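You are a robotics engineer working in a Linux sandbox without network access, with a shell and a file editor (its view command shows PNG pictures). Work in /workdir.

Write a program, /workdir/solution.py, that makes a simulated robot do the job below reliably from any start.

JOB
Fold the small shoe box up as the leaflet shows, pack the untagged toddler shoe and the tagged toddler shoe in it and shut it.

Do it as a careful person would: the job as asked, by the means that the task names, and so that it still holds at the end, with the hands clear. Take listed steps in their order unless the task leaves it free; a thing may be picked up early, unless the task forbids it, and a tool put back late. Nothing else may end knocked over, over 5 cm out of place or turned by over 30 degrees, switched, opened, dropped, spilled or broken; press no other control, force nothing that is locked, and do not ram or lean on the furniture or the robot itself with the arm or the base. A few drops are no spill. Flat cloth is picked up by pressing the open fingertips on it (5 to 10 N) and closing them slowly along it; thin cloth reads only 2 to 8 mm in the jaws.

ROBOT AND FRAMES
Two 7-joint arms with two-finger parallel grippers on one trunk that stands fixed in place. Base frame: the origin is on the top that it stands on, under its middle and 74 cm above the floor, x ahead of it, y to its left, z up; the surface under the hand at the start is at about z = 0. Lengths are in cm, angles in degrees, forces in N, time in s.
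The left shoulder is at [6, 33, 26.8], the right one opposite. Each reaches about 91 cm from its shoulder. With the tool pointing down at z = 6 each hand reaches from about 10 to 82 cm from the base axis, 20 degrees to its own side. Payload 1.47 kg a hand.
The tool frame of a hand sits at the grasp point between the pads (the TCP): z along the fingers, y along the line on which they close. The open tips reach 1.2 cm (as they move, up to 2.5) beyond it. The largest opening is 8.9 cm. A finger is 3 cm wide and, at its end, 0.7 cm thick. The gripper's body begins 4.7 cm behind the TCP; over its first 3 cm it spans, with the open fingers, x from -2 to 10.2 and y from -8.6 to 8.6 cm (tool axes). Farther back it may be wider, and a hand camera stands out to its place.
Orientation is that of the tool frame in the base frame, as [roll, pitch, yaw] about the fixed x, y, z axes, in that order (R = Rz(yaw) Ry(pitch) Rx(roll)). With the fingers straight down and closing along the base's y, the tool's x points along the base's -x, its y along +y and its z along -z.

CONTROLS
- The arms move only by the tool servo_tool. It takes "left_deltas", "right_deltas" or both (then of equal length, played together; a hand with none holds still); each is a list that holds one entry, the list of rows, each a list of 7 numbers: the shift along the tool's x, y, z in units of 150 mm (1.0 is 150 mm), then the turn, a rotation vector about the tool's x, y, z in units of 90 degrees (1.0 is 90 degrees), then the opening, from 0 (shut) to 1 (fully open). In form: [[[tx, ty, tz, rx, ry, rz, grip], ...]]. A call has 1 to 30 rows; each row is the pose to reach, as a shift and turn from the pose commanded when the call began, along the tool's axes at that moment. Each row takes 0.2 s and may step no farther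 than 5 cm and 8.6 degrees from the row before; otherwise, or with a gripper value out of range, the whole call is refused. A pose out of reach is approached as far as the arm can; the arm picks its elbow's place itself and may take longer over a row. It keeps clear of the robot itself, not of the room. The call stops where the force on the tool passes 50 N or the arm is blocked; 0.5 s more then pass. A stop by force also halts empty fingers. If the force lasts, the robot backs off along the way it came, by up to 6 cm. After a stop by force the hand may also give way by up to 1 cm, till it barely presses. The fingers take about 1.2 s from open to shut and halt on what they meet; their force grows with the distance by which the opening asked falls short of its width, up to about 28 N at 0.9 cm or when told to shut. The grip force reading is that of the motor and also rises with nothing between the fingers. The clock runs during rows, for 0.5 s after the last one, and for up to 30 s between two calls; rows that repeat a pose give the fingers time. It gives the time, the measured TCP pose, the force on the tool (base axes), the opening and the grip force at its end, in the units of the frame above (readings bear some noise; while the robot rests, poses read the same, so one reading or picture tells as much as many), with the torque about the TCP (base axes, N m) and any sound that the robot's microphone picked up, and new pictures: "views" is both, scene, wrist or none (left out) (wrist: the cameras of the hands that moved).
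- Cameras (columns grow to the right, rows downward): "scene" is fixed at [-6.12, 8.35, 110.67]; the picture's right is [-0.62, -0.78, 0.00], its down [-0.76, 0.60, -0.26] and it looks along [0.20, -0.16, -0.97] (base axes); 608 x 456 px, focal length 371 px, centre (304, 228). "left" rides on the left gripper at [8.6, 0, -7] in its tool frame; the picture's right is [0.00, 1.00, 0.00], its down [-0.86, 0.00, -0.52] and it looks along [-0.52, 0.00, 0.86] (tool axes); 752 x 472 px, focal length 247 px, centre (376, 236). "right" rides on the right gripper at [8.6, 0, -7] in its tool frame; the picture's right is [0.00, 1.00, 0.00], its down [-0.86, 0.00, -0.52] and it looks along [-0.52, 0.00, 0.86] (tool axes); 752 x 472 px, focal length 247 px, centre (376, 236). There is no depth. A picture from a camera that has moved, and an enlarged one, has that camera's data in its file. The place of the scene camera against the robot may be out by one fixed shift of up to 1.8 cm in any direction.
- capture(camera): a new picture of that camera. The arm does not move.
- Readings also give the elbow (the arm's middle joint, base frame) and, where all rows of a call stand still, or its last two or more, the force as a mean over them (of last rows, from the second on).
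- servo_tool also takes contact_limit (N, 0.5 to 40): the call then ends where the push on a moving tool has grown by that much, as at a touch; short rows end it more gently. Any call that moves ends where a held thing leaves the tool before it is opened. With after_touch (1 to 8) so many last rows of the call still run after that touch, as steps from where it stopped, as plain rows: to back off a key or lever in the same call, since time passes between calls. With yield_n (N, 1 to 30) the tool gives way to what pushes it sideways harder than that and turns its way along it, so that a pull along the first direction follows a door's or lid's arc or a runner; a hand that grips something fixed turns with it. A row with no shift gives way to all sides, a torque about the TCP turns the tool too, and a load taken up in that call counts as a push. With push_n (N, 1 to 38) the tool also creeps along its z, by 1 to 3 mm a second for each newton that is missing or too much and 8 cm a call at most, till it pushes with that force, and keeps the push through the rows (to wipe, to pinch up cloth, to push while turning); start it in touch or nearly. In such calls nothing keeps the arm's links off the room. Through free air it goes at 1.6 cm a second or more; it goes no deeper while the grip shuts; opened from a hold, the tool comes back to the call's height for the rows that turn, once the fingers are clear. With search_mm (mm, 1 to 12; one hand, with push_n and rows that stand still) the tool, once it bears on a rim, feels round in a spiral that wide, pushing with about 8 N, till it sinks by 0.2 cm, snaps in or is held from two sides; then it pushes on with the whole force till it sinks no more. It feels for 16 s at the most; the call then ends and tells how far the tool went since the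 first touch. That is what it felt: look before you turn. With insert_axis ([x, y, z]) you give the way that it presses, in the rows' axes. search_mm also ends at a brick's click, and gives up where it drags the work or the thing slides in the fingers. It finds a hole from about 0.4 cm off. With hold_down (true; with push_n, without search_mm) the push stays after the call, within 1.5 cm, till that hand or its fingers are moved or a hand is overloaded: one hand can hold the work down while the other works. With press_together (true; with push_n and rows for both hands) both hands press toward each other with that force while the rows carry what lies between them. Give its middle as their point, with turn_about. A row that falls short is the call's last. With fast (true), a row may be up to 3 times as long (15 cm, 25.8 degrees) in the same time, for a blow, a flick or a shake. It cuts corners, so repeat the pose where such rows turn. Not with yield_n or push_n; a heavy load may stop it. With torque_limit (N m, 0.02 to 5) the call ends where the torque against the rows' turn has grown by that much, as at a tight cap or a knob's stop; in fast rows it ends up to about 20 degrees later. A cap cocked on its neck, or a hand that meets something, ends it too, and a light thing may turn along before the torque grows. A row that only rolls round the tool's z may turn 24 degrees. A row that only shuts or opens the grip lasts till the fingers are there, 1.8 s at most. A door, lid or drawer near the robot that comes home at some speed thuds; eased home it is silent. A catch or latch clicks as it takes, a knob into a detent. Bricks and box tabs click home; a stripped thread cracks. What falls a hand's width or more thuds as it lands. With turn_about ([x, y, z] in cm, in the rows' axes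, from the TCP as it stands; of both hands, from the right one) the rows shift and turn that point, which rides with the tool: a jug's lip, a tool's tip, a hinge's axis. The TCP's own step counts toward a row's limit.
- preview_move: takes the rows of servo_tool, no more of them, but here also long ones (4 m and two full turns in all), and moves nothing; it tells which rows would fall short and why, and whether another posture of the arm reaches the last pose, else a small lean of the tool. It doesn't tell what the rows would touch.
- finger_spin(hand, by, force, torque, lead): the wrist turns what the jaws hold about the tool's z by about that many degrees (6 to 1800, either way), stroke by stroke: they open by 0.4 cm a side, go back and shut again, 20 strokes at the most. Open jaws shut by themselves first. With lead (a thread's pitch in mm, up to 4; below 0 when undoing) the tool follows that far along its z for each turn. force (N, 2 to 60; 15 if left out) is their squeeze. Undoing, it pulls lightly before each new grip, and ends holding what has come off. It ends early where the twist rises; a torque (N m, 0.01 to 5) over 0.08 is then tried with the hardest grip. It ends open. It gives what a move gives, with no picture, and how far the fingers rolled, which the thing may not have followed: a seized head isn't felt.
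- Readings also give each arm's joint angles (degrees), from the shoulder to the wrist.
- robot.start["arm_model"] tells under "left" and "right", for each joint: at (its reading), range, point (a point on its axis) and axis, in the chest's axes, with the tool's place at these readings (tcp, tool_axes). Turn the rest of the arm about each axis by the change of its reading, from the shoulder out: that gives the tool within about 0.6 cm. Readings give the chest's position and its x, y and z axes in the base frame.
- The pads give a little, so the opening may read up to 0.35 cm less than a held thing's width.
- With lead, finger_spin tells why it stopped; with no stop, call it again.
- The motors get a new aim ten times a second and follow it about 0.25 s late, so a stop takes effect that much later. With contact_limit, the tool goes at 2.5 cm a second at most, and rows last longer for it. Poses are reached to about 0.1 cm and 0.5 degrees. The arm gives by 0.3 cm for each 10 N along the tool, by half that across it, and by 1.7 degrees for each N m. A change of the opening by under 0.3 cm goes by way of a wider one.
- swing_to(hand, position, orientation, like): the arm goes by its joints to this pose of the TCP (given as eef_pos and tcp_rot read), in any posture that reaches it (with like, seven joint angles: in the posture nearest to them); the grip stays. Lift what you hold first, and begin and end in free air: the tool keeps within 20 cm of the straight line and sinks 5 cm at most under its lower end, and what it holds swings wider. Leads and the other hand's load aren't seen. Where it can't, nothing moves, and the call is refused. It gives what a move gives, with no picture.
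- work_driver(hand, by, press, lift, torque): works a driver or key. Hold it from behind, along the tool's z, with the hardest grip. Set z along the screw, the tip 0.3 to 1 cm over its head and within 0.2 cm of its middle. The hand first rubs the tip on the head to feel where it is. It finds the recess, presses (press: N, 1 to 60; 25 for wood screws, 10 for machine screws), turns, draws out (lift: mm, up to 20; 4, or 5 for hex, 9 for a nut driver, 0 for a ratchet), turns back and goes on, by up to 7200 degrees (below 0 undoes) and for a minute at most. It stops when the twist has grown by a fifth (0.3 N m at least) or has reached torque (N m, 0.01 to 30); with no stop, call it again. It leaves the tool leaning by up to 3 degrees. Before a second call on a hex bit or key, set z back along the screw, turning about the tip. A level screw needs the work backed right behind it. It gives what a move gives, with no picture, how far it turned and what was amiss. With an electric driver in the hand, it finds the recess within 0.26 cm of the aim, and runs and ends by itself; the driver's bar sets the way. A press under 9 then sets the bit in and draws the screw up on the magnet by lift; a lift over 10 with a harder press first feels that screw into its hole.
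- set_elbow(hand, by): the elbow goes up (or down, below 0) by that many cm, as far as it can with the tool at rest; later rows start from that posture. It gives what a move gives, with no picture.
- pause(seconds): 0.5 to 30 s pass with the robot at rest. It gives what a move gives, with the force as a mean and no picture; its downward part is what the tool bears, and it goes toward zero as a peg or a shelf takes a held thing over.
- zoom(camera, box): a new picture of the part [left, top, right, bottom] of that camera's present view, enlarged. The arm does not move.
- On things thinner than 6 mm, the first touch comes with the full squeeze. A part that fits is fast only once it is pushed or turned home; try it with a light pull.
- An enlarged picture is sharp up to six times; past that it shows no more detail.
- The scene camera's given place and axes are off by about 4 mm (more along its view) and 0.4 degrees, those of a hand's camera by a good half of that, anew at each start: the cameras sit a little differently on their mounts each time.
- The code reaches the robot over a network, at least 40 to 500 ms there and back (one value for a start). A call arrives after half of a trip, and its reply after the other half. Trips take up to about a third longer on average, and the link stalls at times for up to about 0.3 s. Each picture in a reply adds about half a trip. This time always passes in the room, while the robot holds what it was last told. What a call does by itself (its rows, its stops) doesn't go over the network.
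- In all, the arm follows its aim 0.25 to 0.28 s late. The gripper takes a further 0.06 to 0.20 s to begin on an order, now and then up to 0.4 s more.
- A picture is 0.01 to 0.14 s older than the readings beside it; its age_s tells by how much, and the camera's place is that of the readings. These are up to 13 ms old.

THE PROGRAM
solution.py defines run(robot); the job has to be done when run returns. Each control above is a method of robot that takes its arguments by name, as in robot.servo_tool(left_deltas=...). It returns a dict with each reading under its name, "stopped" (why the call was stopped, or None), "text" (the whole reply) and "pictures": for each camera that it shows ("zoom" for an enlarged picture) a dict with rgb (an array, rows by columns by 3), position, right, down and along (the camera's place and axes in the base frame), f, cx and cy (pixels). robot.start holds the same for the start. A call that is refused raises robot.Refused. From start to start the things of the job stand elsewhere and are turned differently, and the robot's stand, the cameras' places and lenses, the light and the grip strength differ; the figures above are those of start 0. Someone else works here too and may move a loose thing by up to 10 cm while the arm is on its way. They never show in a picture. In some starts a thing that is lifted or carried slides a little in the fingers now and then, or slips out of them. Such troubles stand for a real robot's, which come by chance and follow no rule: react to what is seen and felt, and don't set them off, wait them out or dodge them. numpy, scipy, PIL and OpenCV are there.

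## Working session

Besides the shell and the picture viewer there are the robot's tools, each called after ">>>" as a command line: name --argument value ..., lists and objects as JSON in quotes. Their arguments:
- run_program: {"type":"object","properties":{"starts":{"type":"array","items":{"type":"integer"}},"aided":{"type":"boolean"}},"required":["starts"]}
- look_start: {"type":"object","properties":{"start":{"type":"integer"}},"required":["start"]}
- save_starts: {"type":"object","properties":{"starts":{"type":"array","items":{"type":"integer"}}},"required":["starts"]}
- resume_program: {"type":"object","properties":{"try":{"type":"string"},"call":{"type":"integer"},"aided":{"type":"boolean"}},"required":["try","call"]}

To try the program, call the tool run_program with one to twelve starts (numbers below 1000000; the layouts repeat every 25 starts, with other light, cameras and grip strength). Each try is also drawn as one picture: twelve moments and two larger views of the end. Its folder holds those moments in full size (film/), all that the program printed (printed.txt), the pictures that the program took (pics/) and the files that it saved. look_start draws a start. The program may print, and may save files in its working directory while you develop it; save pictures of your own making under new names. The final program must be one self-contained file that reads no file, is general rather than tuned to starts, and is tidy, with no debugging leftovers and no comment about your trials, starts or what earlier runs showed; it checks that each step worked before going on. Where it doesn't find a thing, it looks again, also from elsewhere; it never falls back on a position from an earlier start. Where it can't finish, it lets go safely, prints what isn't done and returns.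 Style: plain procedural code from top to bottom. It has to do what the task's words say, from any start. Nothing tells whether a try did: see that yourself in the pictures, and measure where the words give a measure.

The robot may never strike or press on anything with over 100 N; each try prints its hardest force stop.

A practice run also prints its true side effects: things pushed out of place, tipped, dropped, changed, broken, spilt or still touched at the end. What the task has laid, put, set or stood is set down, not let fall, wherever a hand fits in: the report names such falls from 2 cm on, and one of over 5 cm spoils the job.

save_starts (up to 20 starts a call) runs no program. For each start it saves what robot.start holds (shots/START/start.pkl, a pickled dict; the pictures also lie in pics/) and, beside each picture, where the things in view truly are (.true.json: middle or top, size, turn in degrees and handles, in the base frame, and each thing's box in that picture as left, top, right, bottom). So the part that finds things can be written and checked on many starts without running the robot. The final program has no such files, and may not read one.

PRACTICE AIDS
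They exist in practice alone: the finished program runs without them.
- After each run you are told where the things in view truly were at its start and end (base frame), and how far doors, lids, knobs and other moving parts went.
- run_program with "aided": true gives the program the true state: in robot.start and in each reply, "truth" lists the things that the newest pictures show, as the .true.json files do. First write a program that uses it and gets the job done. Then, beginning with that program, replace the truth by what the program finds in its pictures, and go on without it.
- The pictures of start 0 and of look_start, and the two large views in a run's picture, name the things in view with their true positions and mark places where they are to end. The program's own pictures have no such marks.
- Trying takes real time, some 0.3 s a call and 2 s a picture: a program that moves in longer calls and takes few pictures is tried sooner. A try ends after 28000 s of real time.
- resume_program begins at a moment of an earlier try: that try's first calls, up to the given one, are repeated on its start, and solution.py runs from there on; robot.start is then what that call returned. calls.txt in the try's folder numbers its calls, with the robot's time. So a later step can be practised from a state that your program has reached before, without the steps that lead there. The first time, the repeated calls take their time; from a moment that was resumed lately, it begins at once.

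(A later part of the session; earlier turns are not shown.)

>>> run_program --starts '[23,24,38,39,40,41,42,43,44,45]'

```text
start 23: the program ran to its end; ended at 1276 s after 645 calls; force stops 0; side effects: none; picture: runs/066_start23/film.png
truly, at the start (base frame, cm): small shoe box middle [16.4, -11.7, 0.1], turned -88.0 degrees; untagged toddler shoe middle [13.1, 21.6, 2.6], turned 87.0 degrees; small shoe box inside top [16.8, -11.7, 0.2], turned -88.0 degrees; tagged toddler shoe middle [27.9, -43.8, 2.6], turned -40.0 degrees; small shoe box left lid wing middle [33.9, -1.6, 0.1], turned to 0.0 degrees (shut 90.0, open 0.0); small shoe box tuck flap middle [42.5, -11.0, 0.1], turned to -0.0 degrees (shut 90.0, open 0.0); small shoe box lid middle [34.1, -11.2, 0.1], turned to -0.0 degrees (shut 90.0, open 0.0); small shoe box left back ear middle [24.8, -1.1, 0.1], turned to 0.0 degrees (shut 90.0, open 0.0); small shoe box back wall middle [25.3, -11.5, 0.1], turned to -0.0 degrees (shut 90.0, open 0.0); small shoe box right lid wing middle [34.4, -20.9, 0.1], turned to 0.0 degrees (shut 90.0, open 0.0); small shoe box right back ear middle [25.4, -21.8, 0.1], turned to 0.0 degrees (shut 90.0, open 0.0); small shoe box left outer wall middle [16.1, -0.4, 0.1], turned to -0.0 degrees (shut 90.0, open 0.0); small shoe box left wall top middle [16.0, 3.0, 0.1], turned to 0.0 degrees (shut 90.0, open 0.0); small shoe box left inner wall middle [15.9, 6.4, 0.1], turned to 0.0 degrees (shut 90.0, open 0.0); heel light middle [15.5, -94.0, 0.9], turned -95.0 degrees; cell lid middle [22.5, -94.0, 0.5], turned -90.0 degrees
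truly, at the end (base frame, cm): small shoe box middle [33.9, 1.6, 0.1], turned 116.0 degrees; small shoe box lid middle [33.7, 1.5, 6.3], turned to 93.0 degrees (shut 90.0, open 0.0); small shoe box front wall middle [39.0, 4.1, 3.3], turned to 89.8 degrees (shut 90.0, open 0.0); small shoe box tuck flap middle [38.8, 4.0, 3.2], turned to 86.5 degrees (shut 90.0, open 0.0); small shoe box right wall top middle [30.4, 8.6, 6.5], turned to 88.6 degrees (shut 90.0, open 0.0); small shoe box left wall top middle [37.4, -5.5, 6.5], turned to 86.7 degrees (shut 90.0, open 0.0); small shoe box back wall middle [28.8, -1.0, 3.3], turned to 89.1 degrees (shut 90.0, open 0.0); small shoe box right lid wing middle [30.6, 7.9, 3.9], turned to 92.1 degrees (shut 90.0, open 0.0); small shoe box right inner wall middle [30.5, 8.4, 3.4], turned to 91.2 degrees (shut 90.0, open 0.0); small shoe box left inner wall middle [37.3, -5.2, 3.4], turned to 92.6 degrees (shut 90.0, open 0.0); small shoe box right outer wall middle [30.3, 8.8, 3.3], turned to 89.6 degrees (shut 90.0, open 0.0); small shoe box left outer wall middle [37.5, -5.7, 3.3], turned to 89.6 degrees (shut 90.0, open 0.0); packed blue carton middle [54.7, 31.5, 11.0], turned -92.0 degrees; packed blue carton middle [54.5, 32.0, 3.7], turned -87.0 degrees
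truly, parts that move: small shoe box left lid wing turns from 90 (shut) to 0 (open) degrees: 0 at the start, -0.1 to 166.1 on the way, 95.1 at the end; small shoe box tuck flap turns from 90 (shut) to 0 (open) degrees: -0 at the start, -0 to 130.7 on the way, 86.5 at the end; small shoe box lid turns from 90 (shut) to 0 (open) degrees: -0 at the start, -17.9 to 93 on the way, 93 at the end; small shoe box left back ear turns from 90 (shut) to 0 (open) degrees: 0 at the start, 0 to 163.7 on the way, 89.5 at the end; small shoe box back wall turns from 90 (shut) to 0 (open) degrees: -0 at the start, -0.3 to 91.8 on the way, 89.1 at the end; small shoe box right lid wing turns from 90 (shut) to 0 (open) degrees: 0 at the start, 0 to 166.1 on the way, 92.1 at the end; small shoe box right back ear turns from 90 (shut) to 0 (open) degrees: 0 at the start, 0 to 161.7 on the way, 89.5 at the end; small shoe box left outer wall turns from 90 (shut) to 0 (open) degrees: -0 at the start, -0.1 to 90.4 on the way, 89.6 at the end
calls 645 pics 101 drags 9 cpu 125 []

start 24: the program ran to its end; ended at 1300 s after 732 calls; force stops 2, the hardest at 58 N; side effects: none; picture: runs/066_start24/film.png
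truly, at the start (base frame, cm): small shoe box middle [13.6, 15.9, 0.1], turned 27.0 degrees; untagged toddler shoe middle [29.6, 48.7, 2.6], turned -64.0 degrees; small shoe box inside top [13.4, 16.3, 0.2], turned 27.0 degrees; tagged toddler shoe middle [27.1, -11.0, 2.6], turned -90.0 degrees; box leaflet middle [49.0, -12.8, 13.3], turned -90.0 degrees; small shoe box right front ear middle [26.8, 12.8, 0.1], turned to -0.0 degrees (shut 90.0, open 0.0); small shoe box right inner wall middle [29.8, 24.1, 0.1], turned to 0.0 degrees (shut 90.0, open 0.0); small shoe box right wall top middle [26.8, 22.6, 0.1], turned to 0.0 degrees (shut 90.0, open 0.0); small shoe box tuck flap middle [1.8, 39.3, 0.1], turned to -0.0 degrees (shut 90.0, open 0.0); small shoe box front wall middle [17.6, 8.0, 0.1], turned to 0.0 degrees (shut 90.0, open 0.0); small shoe box right outer wall middle [23.7, 21.0, 0.1], turned to -0.0 degrees (shut 90.0, open 0.0); small shoe box right lid wing middle [14.2, 36.2, 0.1], turned to 0.0 degrees (shut 90.0, open 0.0); small shoe box lid middle [5.6, 31.7, 0.1], turned to -0.0 degrees (shut 90.0, open 0.0); small shoe box right back ear middle [18.9, 28.4, 0.1], turned to 0.0 degrees (shut 90.0, open 0.0); small shoe box left front ear middle [8.3, 3.5, 0.1], turned to -0.0 degrees (shut 90.0, open 0.0)
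truly, at the end (base frame, cm): small shoe box middle [36.8, 27.7, 0.1], turned 131.0 degrees; small shoe box lid middle [36.6, 27.6, 6.3], turned to 93.1 degrees (shut 90.0, open 0.0); small shoe box right wall top middle [31.6, 33.7, 6.5], turned to 85.7 degrees (shut 90.0, open 0.0); small shoe box left wall top middle [41.9, 21.7, 6.5], turned to 86.2 degrees (shut 90.0, open 0.0); small shoe box front wall middle [41.1, 31.4, 3.3], turned to 90.0 degrees (shut 90.0, open 0.0); small shoe box tuck flap middle [40.9, 31.2, 3.2], turned to 86.4 degrees (shut 90.0, open 0.0); small shoe box back wall middle [32.4, 23.9, 3.3], turned to 89.1 degrees (shut 90.0, open 0.0); small shoe box right inner wall middle [31.8, 33.5, 3.4], turned to 93.7 degrees (shut 90.0, open 0.0); small shoe box left inner wall middle [41.7, 22.0, 3.4], turned to 93.1 degrees (shut 90.0, open 0.0); small shoe box right outer wall middle [31.5, 33.8, 3.3], turned to 89.6 degrees (shut 90.0, open 0.0); small shoe box left outer wall middle [42.1, 21.6, 3.3], turned to 89.6 degrees (shut 90.0, open 0.0); packed blue carton middle [54.7, 61.5, 11.0], turned -92.0 degrees; packed blue carton middle [54.5, 62.0, 3.7], turned -87.0 degrees; box leaflet middle [49.0, -12.8, 13.3], turned -90.0 degrees
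truly, parts that move: small shoe box right front ear turns from 90 (shut) to 0 (open) degrees: -0 at the start, -21.1 to 166.9 on the way, 89.5 at the end; small shoe box right inner wall turns from 90 (shut) to 0 (open) degrees: 0 at the start, 0 to 156.2 on the way, 93.7 at the end; small shoe box right wall top turns from 90 (shut) to 0 (open) degrees: 0 at the start, -2.4 to 88.3 on the way, 85.7 at the end; small shoe box tuck flap turns from 90 (shut) to 0 (open) degrees: -0 at the start, -0 to 107.7 on the way, 86.4 at the end; small shoe box front wall turns from 90 (shut) to 0 (open) degrees: 0 at the start, 0 to 150.6 on the way, 90 at the end; small shoe box right outer wall turns from 90 (shut) to 0 (open) degrees: -0 at the start, -0.1 to 90.4 on the way, 89.6 at the end; small shoe box right lid wing turns from 90 (shut) to 0 (open) degrees: 0 at the start, 0 to 165.9 on the way, 93.5 at the end; small shoe box lid turns from 90 (shut) to 0 (open) degrees: -0 at the start, -4.4 to 93.3 on the way, 93.1 at the end
calls 730 pics 116 drags 12 cpu 107 ['320:the left hand was held up: sto', '514:the left hand was held up: sto']

start 38: the program ran to its end; ended at 1272 s after 688 calls; force stops 0; side effects: none; picture: runs/066_start38/film.png
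truly, at the start (base frame, cm): small shoe box middle [21.0, 18.3, 0.1], turned -73.0 degrees; untagged toddler shoe middle [31.3, 47.9, 2.6], turned -44.0 degrees; small shoe box inside top [21.4, 18.4, 0.2], turned -73.0 degrees; tagged toddler shoe middle [25.5, -24.6, 2.6], turned 171.0 degrees; packed blue carton middle [54.7, 56.5, 11.0], turned -92.0 degrees; small shoe box right back ear middle [32.4, 10.9, 0.1], turned to 0.0 degrees (shut 90.0, open 0.0); small shoe box right lid wing middle [40.8, 14.2, 0.1], turned to 0.0 degrees (shut 90.0, open 0.0); small shoe box right inner wall middle [26.2, 1.0, 0.1], turned to 0.0 degrees (shut 90.0, open 0.0); small shoe box left lid wing middle [35.3, 32.7, 0.1], turned to 0.0 degrees (shut 90.0, open 0.0); small shoe box right wall top middle [25.3, 4.2, 0.1], turned to 0.0 degrees (shut 90.0, open 0.0); small shoe box right outer wall middle [24.3, 7.5, 0.1], turned to -0.0 degrees (shut 90.0, open 0.0); box leaflet middle [49.7, -19.7, 13.3], turned -91.0 degrees; packed blue carton middle [54.5, 57.0, 3.7], turned -87.0 degrees; small shoe box left back ear middle [26.4, 30.7, 0.1], turned to 0.0 degrees (shut 90.0, open 0.0); small shoe box back wall middle [29.6, 20.9, 0.1], turned to -0.0 degrees (shut 90.0, open 0.0); small shoe box lid middle [38.0, 23.4, 0.1], turned to -0.0 degrees (shut 90.0, open 0.0)
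truly, at the end (base frame, cm): small shoe box middle [38.3, 8.8, 2.6], turned 76.0 degrees; untagged toddler shoe middle [26.2, 61.9, 2.6], turned -42.0 degrees; small shoe box inside top [37.9, 8.9, 2.5], turned 76.0 degrees; tagged toddler shoe middle [25.5, -24.6, 2.6], turned 171.0 degrees; box leaflet middle [49.8, -19.7, 13.3], turned -91.0 degrees; small shoe box left inner wall middle [33.4, -5.4, 5.5], turned to 88.7 degrees (shut 90.0, open 0.0); small shoe box left front ear middle [38.5, 0.7, 7.7], turned to 90.8 degrees (shut 90.0, open 0.0); small shoe box front wall middle [42.8, 7.7, 8.2], turned to 73.1 degrees (shut 90.0, open 0.0); small shoe box right inner wall middle [38.6, 23.2, 9.1], turned to 40.3 degrees (shut 90.0, open 0.0); small shoe box right front ear middle [42.3, 15.9, 7.7], turned to 91.0 degrees (shut 90.0, open 0.0); small shoe box left wall top middle [34.8, -5.5, 2.6], turned to 1.1 degrees (shut 90.0, open 0.0); small shoe box left back ear middle [28.6, 3.3, 2.7], turned to 93.4 degrees (shut 90.0, open 0.0); small shoe box left outer wall middle [35.6, -2.2, 2.6], turned to 0.3 degrees (shut 90.0, open 0.0); small shoe box right wall top middle [39.9, 22.2, 6.2], turned to 3.9 degrees (shut 90.0, open 0.0); small shoe box left lid wing middle [19.9, 6.1, 2.5], turned to 94.4 degrees (shut 90.0, open 0.0); small shoe box right back ear middle [32.3, 18.2, 2.7], turned to 94.1 degrees (shut 90.0, open 0.0)
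truly, parts that move: small shoe box right back ear turns from 90 (shut) to 0 (open) degrees: 0 at the start, 0 to 164.8 on the way, 94.1 at the end; small shoe box right lid wing turns from 90 (shut) to 0 (open) degrees: 0 at the start, 0 to 164.4 on the way, 90.3 at the end; small shoe box right inner wall turns from 90 (shut) to 0 (open) degrees: 0 at the start, 0 to 151.1 on the way, 40.3 at the end; small shoe box left lid wing turns from 90 (shut) to 0 (open) degrees: 0 at the start, -0.1 to 165.3 on the way, 94.4 at the end; small shoe box right wall top turns from 90 (shut) to 0 (open) degrees: 0 at the start, 0 to 17.4 on the way, 3.9 at the end; small shoe box right outer wall turns from 90 (shut) to 0 (open) degrees: -0 at the start, -0.1 to 77.7 on the way, 36.5 at the end; small shoe box left back ear turns from 90 (shut) to 0 (open) degrees: 0 at the start, 0 to 163.2 on the way, 93.4 at the end; small shoe box back wall turns from 90 (shut) to 0 (open) degrees: -0 at the start, -0.3 to 27.7 on the way, 26.5 at the end
Not done: the job stopped while folding the crease ('outer', 1) (the box cannot be made out).
calls 688 pics 127 drags 7 cpu 144 ['497:the finger slid off the back e', '558:the box is not as it should be', '607:the box is not as it should be', '659:the box is not as it should be']

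start 39: the program ran to its end; ended at 1467 s after 775 calls; force stops 0; side effects: none; picture: runs/066_start39/film.png
truly, at the start (base frame, cm): small shoe box middle [2.8, 18.2, 0.1], turned -80.0 degrees; untagged toddler shoe middle [19.1, 38.8, 2.6], turned -167.0 degrees; small shoe box inside top [3.2, 18.2, 0.2], turned -80.0 degrees; tagged toddler shoe middle [7.4, -17.7, 2.6], turned 148.0 degrees; box leaflet middle [37.6, -17.0, 13.3], turned -109.0 degrees; small shoe box right lid wing middle [21.9, 11.6, 0.1], turned to 0.0 degrees (shut 90.0, open 0.0); small shoe box tuck flap middle [28.6, 22.5, 0.1], turned to -0.0 degrees (shut 90.0, open 0.0); small shoe box lid middle [20.2, 21.1, 0.1], turned to -0.0 degrees (shut 90.0, open 0.0); small shoe box right back ear middle [13.1, 9.4, 0.1], turned to 0.0 degrees (shut 90.0, open 0.0); small shoe box back wall middle [11.6, 19.6, 0.1], turned to -0.0 degrees (shut 90.0, open 0.0); small shoe box left lid wing middle [18.8, 30.6, 0.1], turned to 0.0 degrees (shut 90.0, open 0.0); small shoe box left inner wall middle [-0.2, 36.0, 0.1], turned to 0.0 degrees (shut 90.0, open 0.0); small shoe box right inner wall middle [5.8, 0.3, 0.1], turned to 0.0 degrees (shut 90.0, open 0.0); small shoe box right wall top middle [5.2, 3.6, 0.1], turned to 0.0 degrees (shut 90.0, open 0.0); small shoe box right outer wall middle [4.7, 7.0, 0.1], turned to -0.0 degrees (shut 90.0, open 0.0)
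truly, at the end (base frame, cm): small shoe box middle [31.2, 19.2, 0.1], turned 129.0 degrees; small shoe box lid middle [31.0, 19.0, 6.4], turned to 92.5 degrees (shut 90.0, open 0.0); small shoe box right wall top middle [26.3, 25.3, 6.5], turned to 87.6 degrees (shut 90.0, open 0.0); small shoe box left wall top middle [36.2, 13.1, 6.5], turned to 86.2 degrees (shut 90.0, open 0.0); small shoe box front wall middle [35.7, 22.8, 3.3], turned to 89.7 degrees (shut 90.0, open 0.0); small shoe box tuck flap middle [35.4, 22.6, 3.4], turned to 86.9 degrees (shut 90.0, open 0.0); small shoe box back wall middle [26.7, 15.6, 3.3], turned to 88.7 degrees (shut 90.0, open 0.0); small shoe box left inner wall middle [36.0, 13.3, 3.4], turned to 93.1 degrees (shut 90.0, open 0.0); small shoe box right inner wall middle [26.5, 25.1, 3.4], turned to 91.7 degrees (shut 90.0, open 0.0); small shoe box right outer wall middle [26.1, 25.5, 3.3], turned to 89.6 degrees (shut 90.0, open 0.0); small shoe box left outer wall middle [36.3, 12.9, 3.3], turned to 89.6 degrees (shut 90.0, open 0.0); packed blue carton middle [50.0, 57.0, 11.0], turned -93.0 degrees; packed blue carton middle [49.8, 57.6, 3.7], turned -88.0 degrees; box leaflet middle [37.6, -17.0, 13.3], turned -109.0 degrees
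truly, parts that move: small shoe box right lid wing turns from 90 (shut) to 0 (open) degrees: 0 at the start, 0 to 170.2 on the way, 93.4 at the end; small shoe box tuck flap turns from 90 (shut) to 0 (open) degrees: -0 at the start, -0.2 to 133.2 on the way, 86.9 at the end; small shoe box lid turns from 90 (shut) to 0 (open) degrees: -0 at the start, -6.6 to 93.5 on the way, 92.5 at the end; small shoe box right back ear turns from 90 (shut) to 0 (open) degrees: 0 at the start, 0 to 163.4 on the way, 89.5 at the end; small shoe box back wall turns from 90 (shut) to 0 (open) degrees: -0 at the start, -0.5 to 91.8 on the way, 88.7 at the end; small shoe box left lid wing turns from 90 (shut) to 0 (open) degrees: 0 at the start, -0.1 to 167.4 on the way, 96 at the end; small shoe box left inner wall turns from 90 (shut) to 0 (open) degrees: 0 at the start, 0 to 153.2 on the way, 93.1 at the end; small shoe box right inner wall turns from 90 (shut) to 0 (open) degrees: 0 at the start, 0 to 156.2 on the way, 91.7 at the end
calls 775 pics 127 drags 15 cpu 111 ['20:the shoe has been moved']

start 40: the program ran to its end; ended at 1316 s after 686 calls; force stops 0; side effects: none; picture: runs/066_start40/film.png
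truly, at the start (base frame, cm): small shoe box middle [7.3, -16.4, 0.1], turned -98.0 degrees; untagged toddler shoe middle [26.3, 12.9, 2.6], turned -11.0 degrees; small shoe box inside top [7.7, -16.4, 0.2], turned -98.0 degrees; tagged toddler shoe middle [25.7, -34.7, 2.7], turned -36.0 degrees; small shoe box tuck flap middle [33.2, -20.0, 0.1], turned to 0.0 degrees (shut 90.0, open 0.0); small shoe box left lid wing middle [26.2, -9.3, 0.1], turned to 0.0 degrees (shut 90.0, open 0.0); small shoe box lid middle [24.8, -18.8, 0.1], turned to -0.0 degrees (shut 90.0, open 0.0); small shoe box left back ear middle [17.3, -7.3, 0.1], turned to 0.0 degrees (shut 90.0, open 0.0); small shoe box right lid wing middle [23.6, -28.4, 0.1], turned to -0.0 degrees (shut 90.0, open 0.0); small shoe box back wall middle [16.1, -17.6, 0.1], turned to -0.0 degrees (shut 90.0, open 0.0); box leaflet middle [49.3, -43.2, 13.3], turned -86.0 degrees; packed blue carton middle [54.7, 31.5, 11.0], turned -92.0 degrees; heel light middle [15.5, -94.0, 0.9], turned -95.0 degrees; cell lid middle [22.5, -94.0, 0.5], turned -90.0 degrees; coin cell middle [29.0, -94.0, 1.8], turned -90.0 degrees; cell rest middle [29.0, -94.0, 0.8], turned -90.0 degrees
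truly, at the end (base frame, cm): small shoe box lid middle [31.1, 5.2, 6.3], turned to 93.6 degrees (shut 90.0, open 0.0); small shoe box front wall middle [36.5, 7.7, 3.3], turned to 89.7 degrees (shut 90.0, open 0.0); small shoe box left wall top middle [34.7, -1.8, 6.5], turned to 86.8 degrees (shut 90.0, open 0.0); small shoe box tuck flap middle [36.2, 7.6, 3.2], turned to 85.8 degrees (shut 90.0, open 0.0); small shoe box right wall top middle [28.0, 12.5, 6.5], turned to 85.3 degrees (shut 90.0, open 0.0); small shoe box back wall middle [26.1, 2.9, 3.3], turned to 88.5 degrees (shut 90.0, open 0.0); small shoe box left inner wall middle [34.6, -1.6, 3.4], turned to 92.5 degrees (shut 90.0, open 0.0); small shoe box right inner wall middle [28.1, 12.2, 3.4], turned to 94.0 degrees (shut 90.0, open 0.0); small shoe box left outer wall middle [34.8, -2.0, 3.3], turned to 89.6 degrees (shut 90.0, open 0.0); small shoe box right outer wall middle [27.9, 12.7, 3.3], turned to 89.6 degrees (shut 90.0, open 0.0); packed blue carton middle [54.7, 31.5, 11.0], turned -92.0 degrees; packed blue carton middle [54.5, 32.0, 3.7], turned -87.0 degrees
truly, parts that move: small shoe box tuck flap turns from 90 (shut) to 0 (open) degrees: 0 at the start, 0 to 131.3 on the way, 85.8 at the end; small shoe box left lid wing turns from 90 (shut) to 0 (open) degrees: 0 at the start, -0.1 to 166.2 on the way, 95.4 at the end; small shoe box lid turns from 90 (shut) to 0 (open) degrees: -0 at the start, -17.2 to 93.9 on the way, 93.6 at the end; small shoe box left back ear turns from 90 (shut) to 0 (open) degrees: 0 at the start, 0 to 164.4 on the way, 89.5 at the end; small shoe box right lid wing turns from 90 (shut) to 0 (open) degrees: -0 at the start, -0 to 165.9 on the way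, 93.2 at the end; small shoe box back wall turns from 90 (shut) to 0 (open) degrees: -0 at the start, -0.2 to 89.4 on the way, 88.5 at the end; small shoe box left outer wall turns from 90 (shut) to 0 (open) degrees: -0 at the start, -0.1 to 90.4 on the way, 89.6 at the end; small shoe box left wall top turns from 90 (shut) to 0 (open) degrees: -0 at the start, -0 to 88 on the way, 86.8 at the end
calls 686 pics 107 drags 9 cpu 134 ['608:the shoe has been moved']

start 41: the program ran to its end; ended at 1268 s after 660 calls; force stops 0; side effects: none; picture: runs/066_start41/film.png
truly, at the start (base frame, cm): small shoe box middle [9.9, 14.4, 0.1], turned -91.0 degrees; untagged toddler shoe middle [29.5, 39.5, 2.6], turned -13.0 degrees; tagged toddler shoe middle [20.9, -26.8, 2.6], turned 100.0 degrees; packed blue carton middle [54.7, 51.5, 11.0], turned -92.0 degrees; small shoe box tuck flap middle [36.1, 13.9, 0.1], turned to -0.0 degrees (shut 90.0, open 0.0); small shoe box right lid wing middle [27.6, 4.4, 0.1], turned to 0.0 degrees (shut 90.0, open 0.0); small shoe box lid middle [27.6, 14.1, 0.1], turned to -0.0 degrees (shut 90.0, open 0.0); packed blue carton middle [54.5, 52.0, 3.7], turned -87.0 degrees; box leaflet middle [44.3, -28.3, 13.3], turned -96.0 degrees; small shoe box left lid wing middle [27.9, 23.7, 0.1], turned to 0.0 degrees (shut 90.0, open 0.0); small shoe box right back ear middle [18.5, 3.8, 0.1], turned to 0.0 degrees (shut 90.0, open 0.0); small shoe box back wall middle [18.9, 14.2, 0.1], turned to -0.0 degrees (shut 90.0, open 0.0); small shoe box left back ear middle [18.9, 24.6, 0.1], turned to 0.0 degrees (shut 90.0, open 0.0); small shoe box right outer wall middle [9.8, 3.1, 0.1], turned to -0.0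 degrees (shut 90.0, open 0.0)
truly, at the end (base frame, cm): small shoe box middle [35.7, 23.0, 0.1], turned 122.0 degrees; small shoe box lid middle [35.5, 22.9, 6.3], turned to 93.7 degrees (shut 90.0, open 0.0); small shoe box front wall middle [40.5, 26.1, 3.3], turned to 89.8 degrees (shut 90.0, open 0.0); small shoe box right wall top middle [31.5, 29.7, 6.5], turned to 89.6 degrees (shut 90.0, open 0.0); small shoe box tuck flap middle [40.2, 25.9, 3.2], turned to 85.7 degrees (shut 90.0, open 0.0); small shoe box left wall top middle [39.9, 16.4, 6.5], turned to 86.9 degrees (shut 90.0, open 0.0); small shoe box back wall middle [30.8, 19.9, 3.3], turned to 88.4 degrees (shut 90.0, open 0.0); small shoe box right inner wall middle [31.6, 29.4, 3.4], turned to 89.7 degrees (shut 90.0, open 0.0); small shoe box left inner wall middle [39.8, 16.6, 3.4], turned to 92.4 degrees (shut 90.0, open 0.0); small shoe box right outer wall middle [31.4, 29.9, 3.3], turned to 89.6 degrees (shut 90.0, open 0.0); small shoe box left outer wall middle [40.0, 16.2, 3.3], turned to 89.6 degrees (shut 90.0, open 0.0); packed blue carton middle [54.7, 51.5, 11.0], turned -92.0 degrees; packed blue carton middle [54.5, 52.0, 3.7], turned -87.0 degrees
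truly, parts that move: small shoe box tuck flap turns from 90 (shut) to 0 (open) degrees: -0 at the start, -0 to 130.7 on the way, 85.7 at the end; small shoe box right lid wing turns from 90 (shut) to 0 (open) degrees: 0 at the start, 0 to 166.2 on the way, 93.4 at the end; small shoe box lid turns from 90 (shut) to 0 (open) degrees: -0 at the start, -18.9 to 94.2 on the way, 93.7 at the end; small shoe box left lid wing turns from 90 (shut) to 0 (open) degrees: 0 at the start, -0.1 to 166.4 on the way, 95.4 at the end; small shoe box right back ear turns from 90 (shut) to 0 (open) degrees: 0 at the start, 0 to 162.9 on the way, 89.5 at the end; small shoe box back wall turns from 90 (shut) to 0 (open) degrees: -0 at the start, -0.2 to 91.5 on the way, 88.4 at the end; small shoe box left back ear turns from 90 (shut) to 0 (open) degrees: 0 at the start, 0 to 160 on the way, 89.5 at the end; small shoe box right outer wall turns from 90 (shut) to 0 (open) degrees: -0 at the start, -0.1 to 90.5 on the way, 89.6 at the end
calls 660 pics 101 drags 7 cpu 102 ['545:the right hand was held up: ou']

start 42: the program ran to its end; ended at 1499 s after 782 calls; force stops 0; side effects: none; picture: runs/066_start42/film.png
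truly, at the start (base frame, cm): small shoe box middle [12.1, 17.5, 0.1], turned -100.0 degrees; untagged toddler shoe middle [30.3, 39.4, 2.6], turned 19.0 degrees; small shoe box inside top [12.4, 17.5, 0.2], turned -100.0 degrees; box leaflet middle [49.5, -7.2, 13.3], turned -100.0 degrees; packed blue carton middle [54.7, 56.5, 11.0], turned -92.0 degrees; small shoe box tuck flap middle [37.8, 12.9, 0.1], turned to -0.0 degrees (shut 90.0, open 0.0); small shoe box right lid wing middle [27.9, 4.9, 0.1], turned to 0.0 degrees (shut 90.0, open 0.0); small shoe box lid middle [29.5, 14.4, 0.1], turned to -0.0 degrees (shut 90.0, open 0.0); packed blue carton middle [54.5, 57.0, 3.7], turned -87.0 degrees; small shoe box right back ear middle [18.8, 5.8, 0.1], turned to 0.0 degrees (shut 90.0, open 0.0); small shoe box left lid wing middle [31.3, 23.9, 0.1], turned to 0.0 degrees (shut 90.0, open 0.0); small shoe box back wall middle [20.8, 16.0, 0.1], turned to -0.0 degrees (shut 90.0, open 0.0); small shoe box left back ear middle [22.5, 26.2, 0.1], turned to 0.0 degrees (shut 90.0, open 0.0); small shoe box right outer wall middle [10.1, 6.4, 0.1], turned to -0.0 degrees (shut 90.0, open 0.0); small shoe box left inner wall middle [15.3, 35.4, 0.1], turned to 0.0 degrees (shut 90.0, open 0.0); small shoe box right inner wall middle [8.8, -0.3, 0.1], turned to 0.0 degrees (shut 90.0, open 0.0)
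truly, at the end (base frame, cm): small shoe box lid middle [31.9, 25.0, 6.3], turned to 93.1 degrees (shut 90.0, open 0.0); small shoe box front wall middle [36.3, 28.9, 3.3], turned to 90.1 degrees (shut 90.0, open 0.0); small shoe box tuck flap middle [36.1, 28.8, 3.2], turned to 86.3 degrees (shut 90.0, open 0.0); small shoe box right wall top middle [26.8, 31.0, 6.5], turned to 86.4 degrees (shut 90.0, open 0.0); small shoe box left wall top middle [37.3, 19.3, 6.5], turned to 87.0 degrees (shut 90.0, open 0.0); small shoe box back wall middle [27.8, 21.3, 3.3], turned to 89.0 degrees (shut 90.0, open 0.0); small shoe box right inner wall middle [27.0, 30.8, 3.4], turned to 92.9 degrees (shut 90.0, open 0.0); small shoe box left inner wall middle [37.1, 19.5, 3.4], turned to 92.3 degrees (shut 90.0, open 0.0); small shoe box right outer wall middle [26.7, 31.2, 3.3], turned to 89.6 degrees (shut 90.0, open 0.0); small shoe box left outer wall middle [37.5, 19.1, 3.3], turned to 89.6 degrees (shut 90.0, open 0.0); packed blue carton middle [54.7, 56.5, 11.0], turned -92.0 degrees; packed blue carton middle [54.5, 57.0, 3.7], turned -87.0 degrees; box leaflet middle [49.5, -7.2, 13.3], turned -100.0 degrees
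truly, parts that move: small shoe box tuck flap turns from 90 (shut) to 0 (open) degrees: -0 at the start, -0 to 131.3 on the way, 86.3 at the end; small shoe box right lid wing turns from 90 (shut) to 0 (open) degrees: 0 at the start, 0 to 168.9 on the way, 93.7 at the end; small shoe box lid turns from 90 (shut) to 0 (open) degrees: -0 at the start, -7.2 to 93.7 on the way, 93.1 at the end; small shoe box right back ear turns from 90 (shut) to 0 (open) degrees: 0 at the start, 0 to 160.2 on the way, 89.5 at the end; small shoe box left lid wing turns from 90 (shut) to 0 (open) degrees: 0 at the start, -0.1 to 165 on the way, 94.6 at the end; small shoe box back wall turns from 90 (shut) to 0 (open) degrees: -0 at the start, -0.2 to 91.9 on the way, 89 at the end; small shoe box left back ear turns from 90 (shut) to 0 (open) degrees: 0 at the start, 0 to 162.3 on the way, 89.5 at the end; small shoe box right outer wall turns from 90 (shut) to 0 (open) degrees: -0 at the start, -0.1 to 90.4 on the way, 89.6 at the end
calls 782 pics 130 drags 17 cpu 113 []

start 43: the program ran to its end; ended at 1201 s after 667 calls; force stops 0; side effects: none; picture: runs/066_start43/film.png
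truly, at the start (base frame, cm): small shoe box middle [9.8, 17.8, 0.1], turned -80.0 degrees; untagged toddler shoe middle [31.2, 41.5, 2.6], turned 61.0 degrees; packed blue carton middle [54.7, 61.5, 11.0], turned -92.0 degrees; box leaflet middle [47.0, -17.3, 13.3], turned -85.0 degrees; small shoe box right lid wing middle [29.0, 11.2, 0.1], turned to 0.0 degrees (shut 90.0, open 0.0); small shoe box tuck flap middle [35.6, 22.2, 0.1], turned to -0.0 degrees (shut 90.0, open 0.0); small shoe box right back ear middle [20.1, 9.0, 0.1], turned to 0.0 degrees (shut 90.0, open 0.0); small shoe box lid middle [27.2, 20.8, 0.1], turned to -0.0 degrees (shut 90.0, open 0.0); packed blue carton middle [54.5, 62.0, 3.7], turned -87.0 degrees; small shoe box back wall middle [18.6, 19.3, 0.1], turned to -0.0 degrees (shut 90.0, open 0.0); small shoe box right inner wall middle [12.8, 0.0, 0.1], turned to 0.0 degrees (shut 90.0, open 0.0); small shoe box right wall top middle [12.2, 3.3, 0.1], turned to 0.0 degrees (shut 90.0, open 0.0); small shoe box right outer wall middle [11.7, 6.7, 0.1], turned to -0.0 degrees (shut 90.0, open 0.0); small shoe box left lid wing middle [25.8, 30.3, 0.1], turned to 0.0 degrees (shut 90.0, open 0.0)
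truly, at the end (base frame, cm): small shoe box lid middle [34.7, 36.3, 6.4], turned to 92.7 degrees (shut 90.0, open 0.0); small shoe box front wall middle [37.8, 31.2, 3.3], turned to 89.3 degrees (shut 90.0, open 0.0); small shoe box tuck flap middle [37.6, 31.5, 3.4], turned to 86.7 degrees (shut 90.0, open 0.0); small shoe box left wall top middle [28.1, 32.0, 6.5], turned to 87.1 degrees (shut 90.0, open 0.0); small shoe box right wall top middle [41.5, 40.2, 6.5], turned to 90.0 degrees (shut 90.0, open 0.0); small shoe box back wall middle [31.8, 41.0, 3.3], turned to 88.6 degrees (shut 90.0, open 0.0); small shoe box left inner wall middle [28.3, 32.1, 3.4], turned to 92.3 degrees (shut 90.0, open 0.0); small shoe box right inner wall middle [41.3, 40.0, 3.4], turned to 89.4 degrees (shut 90.0, open 0.0); small shoe box left outer wall middle [27.9, 31.9, 3.3], turned to 89.6 degrees (shut 90.0, open 0.0); small shoe box right outer wall middle [41.7, 40.3, 3.3], turned to 89.6 degrees (shut 90.0, open 0.0); packed blue carton middle [55.4, 63.4, 11.0], turned -100.0 degrees; packed blue carton middle [55.3, 64.1, 3.7], turned -95.0 degrees; box leaflet middle [47.0, -17.3, 13.3], turned -85.0 degrees
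truly, parts that move: small shoe box right lid wing turns from 90 (shut) to 0 (open) degrees: 0 at the start, 0 to 172 on the way, 94.1 at the end; small shoe box tuck flap turns from 90 (shut) to 0 (open) degrees: -0 at the start, -0 to 133 on the way, 86.7 at the end; small shoe box right back ear turns from 90 (shut) to 0 (open) degrees: 0 at the start, 0 to 160.8 on the way, 89.5 at the end; small shoe box lid turns from 90 (shut) to 0 (open) degrees: -0 at the start, -6.4 to 93.5 on the way, 92.7 at the end; small shoe box back wall turns from 90 (shut) to 0 (open) degrees: -0 at the start, -0.2 to 91.9 on the way, 88.6 at the end; small shoe box right inner wall turns from 90 (shut) to 0 (open) degrees: 0 at the start, -0.1 to 155 on the way, 89.4 at the end; small shoe box right wall top turns from 90 (shut) to 0 (open) degrees: 0 at the start, 0 to 92.6 on the way, 90 at the end; small shoe box right outer wall turns from 90 (shut) to 0 (open) degrees: -0 at the start, -0.1 to 90.4 on the way, 89.6 at the end
calls 666 pics 105 drags 10 cpu 70 []

start 44: the program ran to its end; ended at 1649 s after 777 calls; force stops 0; side effects: none; picture: runs/066_start44/film.png
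truly, at the start (base frame, cm): small shoe box middle [6.2, 17.9, 0.1], turned -105.0 degrees; untagged toddler shoe middle [24.9, 49.6, 2.6], turned -17.0 degrees; tagged toddler shoe middle [1.9, -19.1, 2.6], turned -6.0 degrees; box leaflet middle [46.8, -16.7, 13.3], turned -91.0 degrees; small shoe box tuck flap middle [31.5, 11.3, 0.1], turned to -0.0 degrees (shut 90.0, open 0.0); small shoe box right lid wing middle [21.0, 4.1, 0.1], turned to 0.0 degrees (shut 90.0, open 0.0); small shoe box lid middle [23.3, 13.5, 0.1], turned to -0.0 degrees (shut 90.0, open 0.0); small shoe box left lid wing middle [25.9, 22.8, 0.1], turned to 0.0 degrees (shut 90.0, open 0.0); small shoe box left inner wall middle [10.8, 35.5, 0.1], turned to 0.0 degrees (shut 90.0, open 0.0); small shoe box left wall top middle [10.0, 32.2, 0.1], turned to 0.0 degrees (shut 90.0, open 0.0)
truly, at the end (base frame, cm): small shoe box middle [32.8, 36.3, 0.1], turned 33.0 degrees; small shoe box lid middle [32.6, 36.5, 6.3], turned to 93.2 degrees (shut 90.0, open 0.0); small shoe box front wall middle [35.8, 31.5, 3.3], turned to 89.8 degrees (shut 90.0, open 0.0); small shoe box tuck flap middle [35.7, 31.7, 3.3], turned to 86.3 degrees (shut 90.0, open 0.0); small shoe box left wall top middle [26.1, 32.0, 6.5], turned to 86.5 degrees (shut 90.0, open 0.0); small shoe box right wall top middle [39.4, 40.5, 6.5], turned to 84.5 degrees (shut 90.0, open 0.0); small shoe box back wall middle [29.7, 41.2, 3.3], turned to 88.5 degrees (shut 90.0, open 0.0); small shoe box left inner wall middle [26.4, 32.2, 3.4], turned to 92.9 degrees (shut 90.0, open 0.0); small shoe box right inner wall middle [39.2, 40.4, 3.4], turned to 94.9 degrees (shut 90.0, open 0.0); small shoe box left outer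 wall middle [25.9, 31.9, 3.3], turned to 89.6 degrees (shut 90.0, open 0.0); small shoe box right outer wall middle [39.6, 40.7, 3.3], turned to 89.6 degrees (shut 90.0, open 0.0); packed blue carton middle [54.7, 61.5, 11.0], turned -92.0 degrees; packed blue carton middle [54.5, 62.0, 3.7], turned -87.0 degrees; box leaflet middle [46.8, -16.7, 13.3], turned -91.0 degrees
truly, parts that move: small shoe box tuck flap turns from 90 (shut) to 0 (open) degrees: -0 at the start, -0 to 131 on the way, 86.3 at the end; small shoe box right lid wing turns from 90 (shut) to 0 (open) degrees: 0 at the start, 0 to 166.8 on the way, 95.5 at the end; small shoe box lid turns from 90 (shut) to 0 (open) degrees: -0 at the start, -7.3 to 93.6 on the way, 93.2 at the end; small shoe box left lid wing turns from 90 (shut) to 0 (open) degrees: 0 at the start, -0.1 to 164.4 on the way, 94.5 at the end; small shoe box left inner wall turns from 90 (shut) to 0 (open) degrees: 0 at the start, 0 to 153.9 on the way, 92.9 at the end; small shoe box left wall top turns from 90 (shut) to 0 (open) degrees: 0 at the start, -2.5 to 86.6 on the way, 86.5 at the end; small shoe box left back ear turns from 90 (shut) to 0 (open) degrees: 0 at the start, 0 to 161.7 on the way, 89.5 at the end; small shoe box back wall turns from 90 (shut) to 0 (open) degrees: -0 at the start, -0.2 to 91.8 on the way, 88.5 at the end
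calls 777 pics 122 drags 12 cpu 112 ['82:the left hand was held up: out']

start 45: the program ran to its end; ended at 1773 s after 953 calls; force stops 0; side effects: none; picture: runs/066_start45/film.png
truly, at the start (base frame, cm): small shoe box middle [9.0, 15.6, 0.1], turned -68.0 degrees; untagged toddler shoe middle [28.2, 34.0, 2.7], turned -124.0 degrees; tagged toddler shoe middle [20.4, -17.3, 2.6], turned -13.0 degrees; box leaflet middle [49.3, -8.0, 13.3], turned -99.0 degrees; packed blue carton middle [54.7, 56.5, 11.0], turned -92.0 degrees; small shoe box right lid wing middle [29.2, 13.3, 0.1], turned to 0.0 degrees (shut 90.0, open 0.0); packed blue carton middle [54.5, 57.0, 3.7], turned -87.0 degrees; small shoe box right back ear middle [21.0, 9.2, 0.1], turned to -0.0 degrees (shut 90.0, open 0.0); small shoe box tuck flap middle [33.3, 25.4, 0.1], turned to 0.0 degrees (shut 90.0, open 0.0); small shoe box lid middle [25.4, 22.2, 0.1], turned to -0.0 degrees (shut 90.0, open 0.0); small shoe box right inner wall middle [15.8, -1.2, 0.1], turned to -0.0 degrees (shut 90.0, open 0.0); small shoe box right outer wall middle [13.3, 5.1, 0.1], turned to -0.0 degrees (shut 90.0, open 0.0); small shoe box back wall middle [17.3, 18.9, 0.1], turned to -0.0 degrees (shut 90.0, open 0.0); small shoe box left lid wing middle [21.9, 31.2, 0.1], turned to -0.0 degrees (shut 90.0, open 0.0)
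truly, at the end (base frame, cm): small shoe box lid middle [32.3, 20.7, 6.3], turned to 93.7 degrees (shut 90.0, open 0.0); small shoe box front wall middle [37.5, 23.6, 3.3], turned to 89.8 degrees (shut 90.0, open 0.0); small shoe box tuck flap middle [37.2, 23.5, 3.2], turned to 85.7 degrees (shut 90.0, open 0.0); small shoe box right wall top middle [28.7, 27.7, 6.5], turned to 85.7 degrees (shut 90.0, open 0.0); small shoe box left wall top middle [36.4, 14.0, 6.5], turned to 86.3 degrees (shut 90.0, open 0.0); small shoe box back wall middle [27.5, 18.0, 3.3], turned to 88.4 degrees (shut 90.0, open 0.0); small shoe box right inner wall middle [28.8, 27.4, 3.4], turned to 93.6 degrees (shut 90.0, open 0.0); small shoe box left inner wall middle [36.2, 14.2, 3.4], turned to 93.0 degrees (shut 90.0, open 0.0); small shoe box right outer wall middle [28.6, 27.9, 3.3], turned to 89.6 degrees (shut 90.0, open 0.0); small shoe box left outer wall middle [36.5, 13.8, 3.3], turned to 89.6 degrees (shut 90.0, open 0.0); packed blue carton middle [55.0, 56.9, 11.0], turned -92.0 degrees; box leaflet middle [49.3, -8.0, 13.3], turned -99.0 degrees; packed blue carton middle [54.8, 57.4, 3.7], turned -87.0 degrees
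truly, parts that move: small shoe box right lid wing turns from 90 (shut) to 0 (open) degrees: 0 at the start, 0 to 167.9 on the way, 94.7 at the end; small shoe box right back ear turns from 90 (shut) to 0 (open) degrees: -0 at the start, -0 to 163.1 on the way, 89.5 at the end; small shoe box tuck flap turns from 90 (shut) to 0 (open) degrees: 0 at the start, 0 to 132.9 on the way, 85.7 at the end; small shoe box lid turns from 90 (shut) to 0 (open) degrees: -0 at the start, -17.4 to 93.8 on the way, 93.7 at the end; small shoe box right inner wall turns from 90 (shut) to 0 (open) degrees: -0 at the start, -0.1 to 148.5 on the way, 93.6 at the end; small shoe box right outer wall turns from 90 (shut) to 0 (open) degrees: -0 at the start, -0.2 to 90.4 on the way, 89.6 at the end; small shoe box back wall turns from 90 (shut) to 0 (open) degrees: -0 at the start, -0.2 to 91.8 on the way, 88.4 at the end; small shoe box left lid wing turns from 90 (shut) to 0 (open) degrees: -0 at the start, -0.1 to 166.3 on the way, 95.3 at the end
calls 953 pics 161 drags 23 cpu 164 ['668:the finger slid off the back e', '841:the left hand was held up: sto']
```

```bash
cd /workdir && for s in 23 24 38 39 40 41 42 43 44 45; do echo "== $s"; grep -iE "AGAIN|not done|stop" runs/066_start$s/log.txt | cut -c1-170 | head -8; done; ls runs/066_start23/film | head -20
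```

```text
== 23
28 t54   stop servo_tool ['left_'] stopped in row 4 (left hand): the force on the tool changed by as much as was asked; the commanded pose now li
589 t1172   stop servo_tool ['right'] stopped in row 18 (right hand): the force on the tool changed by as much as was asked; the commanded pose now 
== 24
320 t586   stop servo_tool ['left_'] stopped in row 16 (left hand): the force on the tool passed its limit at 53 N (the readings are from after the
320 t586 AGAIN the left hand was held up: stopped in row 16 (left hand): the force on the tool passed its limit at 53 N (the readings are from after the stop); the c make
508 t910   stop servo_tool ['left_'] stopped in row 12 (left hand): the held thing left the tool; the commanded pose is now the measured one
514 t920   stop servo_tool ['left_'] stopped in row 9 (left hand): the force on the tool passed its limit at 58 N (the readings are from after the 
514 t920 AGAIN the left hand was held up: stopped in row 9 (left hand): the force on the tool passed its limit at 58 N (the readings are from after the stop); the co make
625 t1114   stop servo_tool ['right'] stopped in row 3 (right hand): the held thing left the tool; the commanded pose is now the measured one
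627 t1118   stop servo_tool ['right'] stopped in row 10 (right hand): the held thing left the tool; the commanded pose is now the measured one
693 t1235   stop servo_tool ['left_'] stopped in row 18 (left hand): the force on the tool changed by as much as was asked; the commanded pose now l
== 38
28 t49   stop servo_tool ['left_'] stopped in row 4 (left hand): the force on the tool changed by as much as was asked; the commanded pose now li
497 t951 AGAIN the finger slid off the back ear make_fold>roll_wall>raise_back>check_prop
558 t1052 AGAIN the box is not as it should be make_fold>roll_wall>raise_back>approach>approach
607 t1131 AGAIN the box is not as it should be make_fold>roll_wall>raise_back>approach>approach
659 t1215 AGAIN the box is not as it should be make_fold>roll_wall>raise_back>approach>approach
== 39
20 t35 AGAIN the shoe has been moved move_aside>take
35 t61   stop servo_tool ['left_'] stopped in row 3 (left hand): the force on the tool changed by as much as was asked; the commanded pose now li
582 t1117   stop servo_tool ['left_'] stopped in row 5 (left hand): the held thing left the tool; the commanded pose is now the measured one
668 t1271   stop servo_tool ['right'] stopped in row 5 (right hand): the held thing left the tool; the commanded pose is now the measured one
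== 40
26 t51   stop servo_tool ['left_'] stopped in row 4 (left hand): the force on the tool changed by as much as was asked; the commanded pose now li
40 t79   stop servo_tool ['right'] stopped in row 4 (right hand): the force on the tool changed by as much as was asked; the commanded pose now l
608 t1175 AGAIN the shoe has been moved pack>take
== 41
28 t47   stop servo_tool ['left_'] stopped in row 4 (left hand): the force on the tool changed by as much as was asked; the commanded pose now li
43 t75   stop servo_tool ['right'] stopped in row 4 (right hand): the force on the tool changed by as much as was asked; the commanded pose now l
543 t1055   stop servo_tool ['right'] stopped in row 4 (right hand): the held thing left the tool; the commanded pose is now the measured one
545 t1059 AGAIN the right hand was held up: out of reach make_fold>roll_wall>go
== 42
28 t49   stop servo_tool ['left_'] stopped in row 4 (left hand): the force on the tool changed by as much as was asked; the commanded pose now li
44 t80   stop servo_tool ['right'] stopped in row 4 (right hand): the force on the tool changed by as much as was asked; the commanded pose now l
60 t110   stop servo_tool ['right'] stopped in row 4 (right hand): the force on the tool changed by as much as was asked; the commanded pose now l
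728 t1402   stop servo_tool ['left_'] stopped in row 17 (left hand): the force on the tool changed by as much as was asked; the commanded pose now l
== 43
28 t46   stop servo_tool ['left_'] stopped in row 4 (left hand): the force on the tool changed by as much as was asked; the commanded pose now li
617 t1115   stop servo_tool ['left_'] stopped in row 17 (left hand): the force on the tool changed by as much as was asked; the commanded pose now l
== 44
42 t83   stop servo_tool ['right'] stopped in row 4 (right hand): the force on the tool changed by as much as was asked; the commanded pose now l
82 t182 AGAIN the left hand was held up: out of reach make_fold>arrange>arrange>drag>drag>go
644 t1375   stop servo_tool ['right'] stopped in row 11 (right hand): the held thing left the tool; the commanded pose is now the measured one
705 t1501   stop servo_tool ['left_'] stopped in row 21 (left hand): the force on the tool changed by as much as was asked; the commanded pose now l
728 t1551   stop servo_tool ['left_'] stopped in row 17 (left hand): the force on the tool changed by as much as was asked; the commanded pose now l
== 45
28 t48   stop servo_tool ['left_'] stopped in row 4 (left hand): the force on the tool changed by as much as was asked; the commanded pose now li
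44 t78   stop servo_tool ['right'] stopped in row 4 (right hand): the force on the tool changed by as much as was asked; the commanded pose now l
668 t1263 AGAIN the finger slid off the back ear make_fold>roll_wall>check_prop
728 t1378   stop servo_tool ['left_'] stopped in row 4 (left hand): the held thing left the tool; the commanded pose is now the measured one
824 t1548   stop servo_tool ['right'] stopped in row 4 (right hand): the held thing left the tool; the commanded pose is now the measured one
841 t1577   stop servo_tool ['left_'] stopped in row 7 (left hand): the force on the tool changed by as much as was asked; the commanded pose now li
841 t1577 AGAIN the left hand was held up: stopped in row 7 (left hand): the force on the tool changed by as much as was asked; the commanded pose now lies on the row pac
888 t1664   stop servo_tool ['left_'] stopped in row 16 (left hand): the force on the tool changed by as much as was asked; the commanded pose now l
00_0s.png
01_37s.png
02_93s.png
03_131s.png
04_195s.png
05_270s.png
06_414s.png
07_604s.png
08_752s.png
09_887s.png
10_1097s.png
11_1276s.png
```

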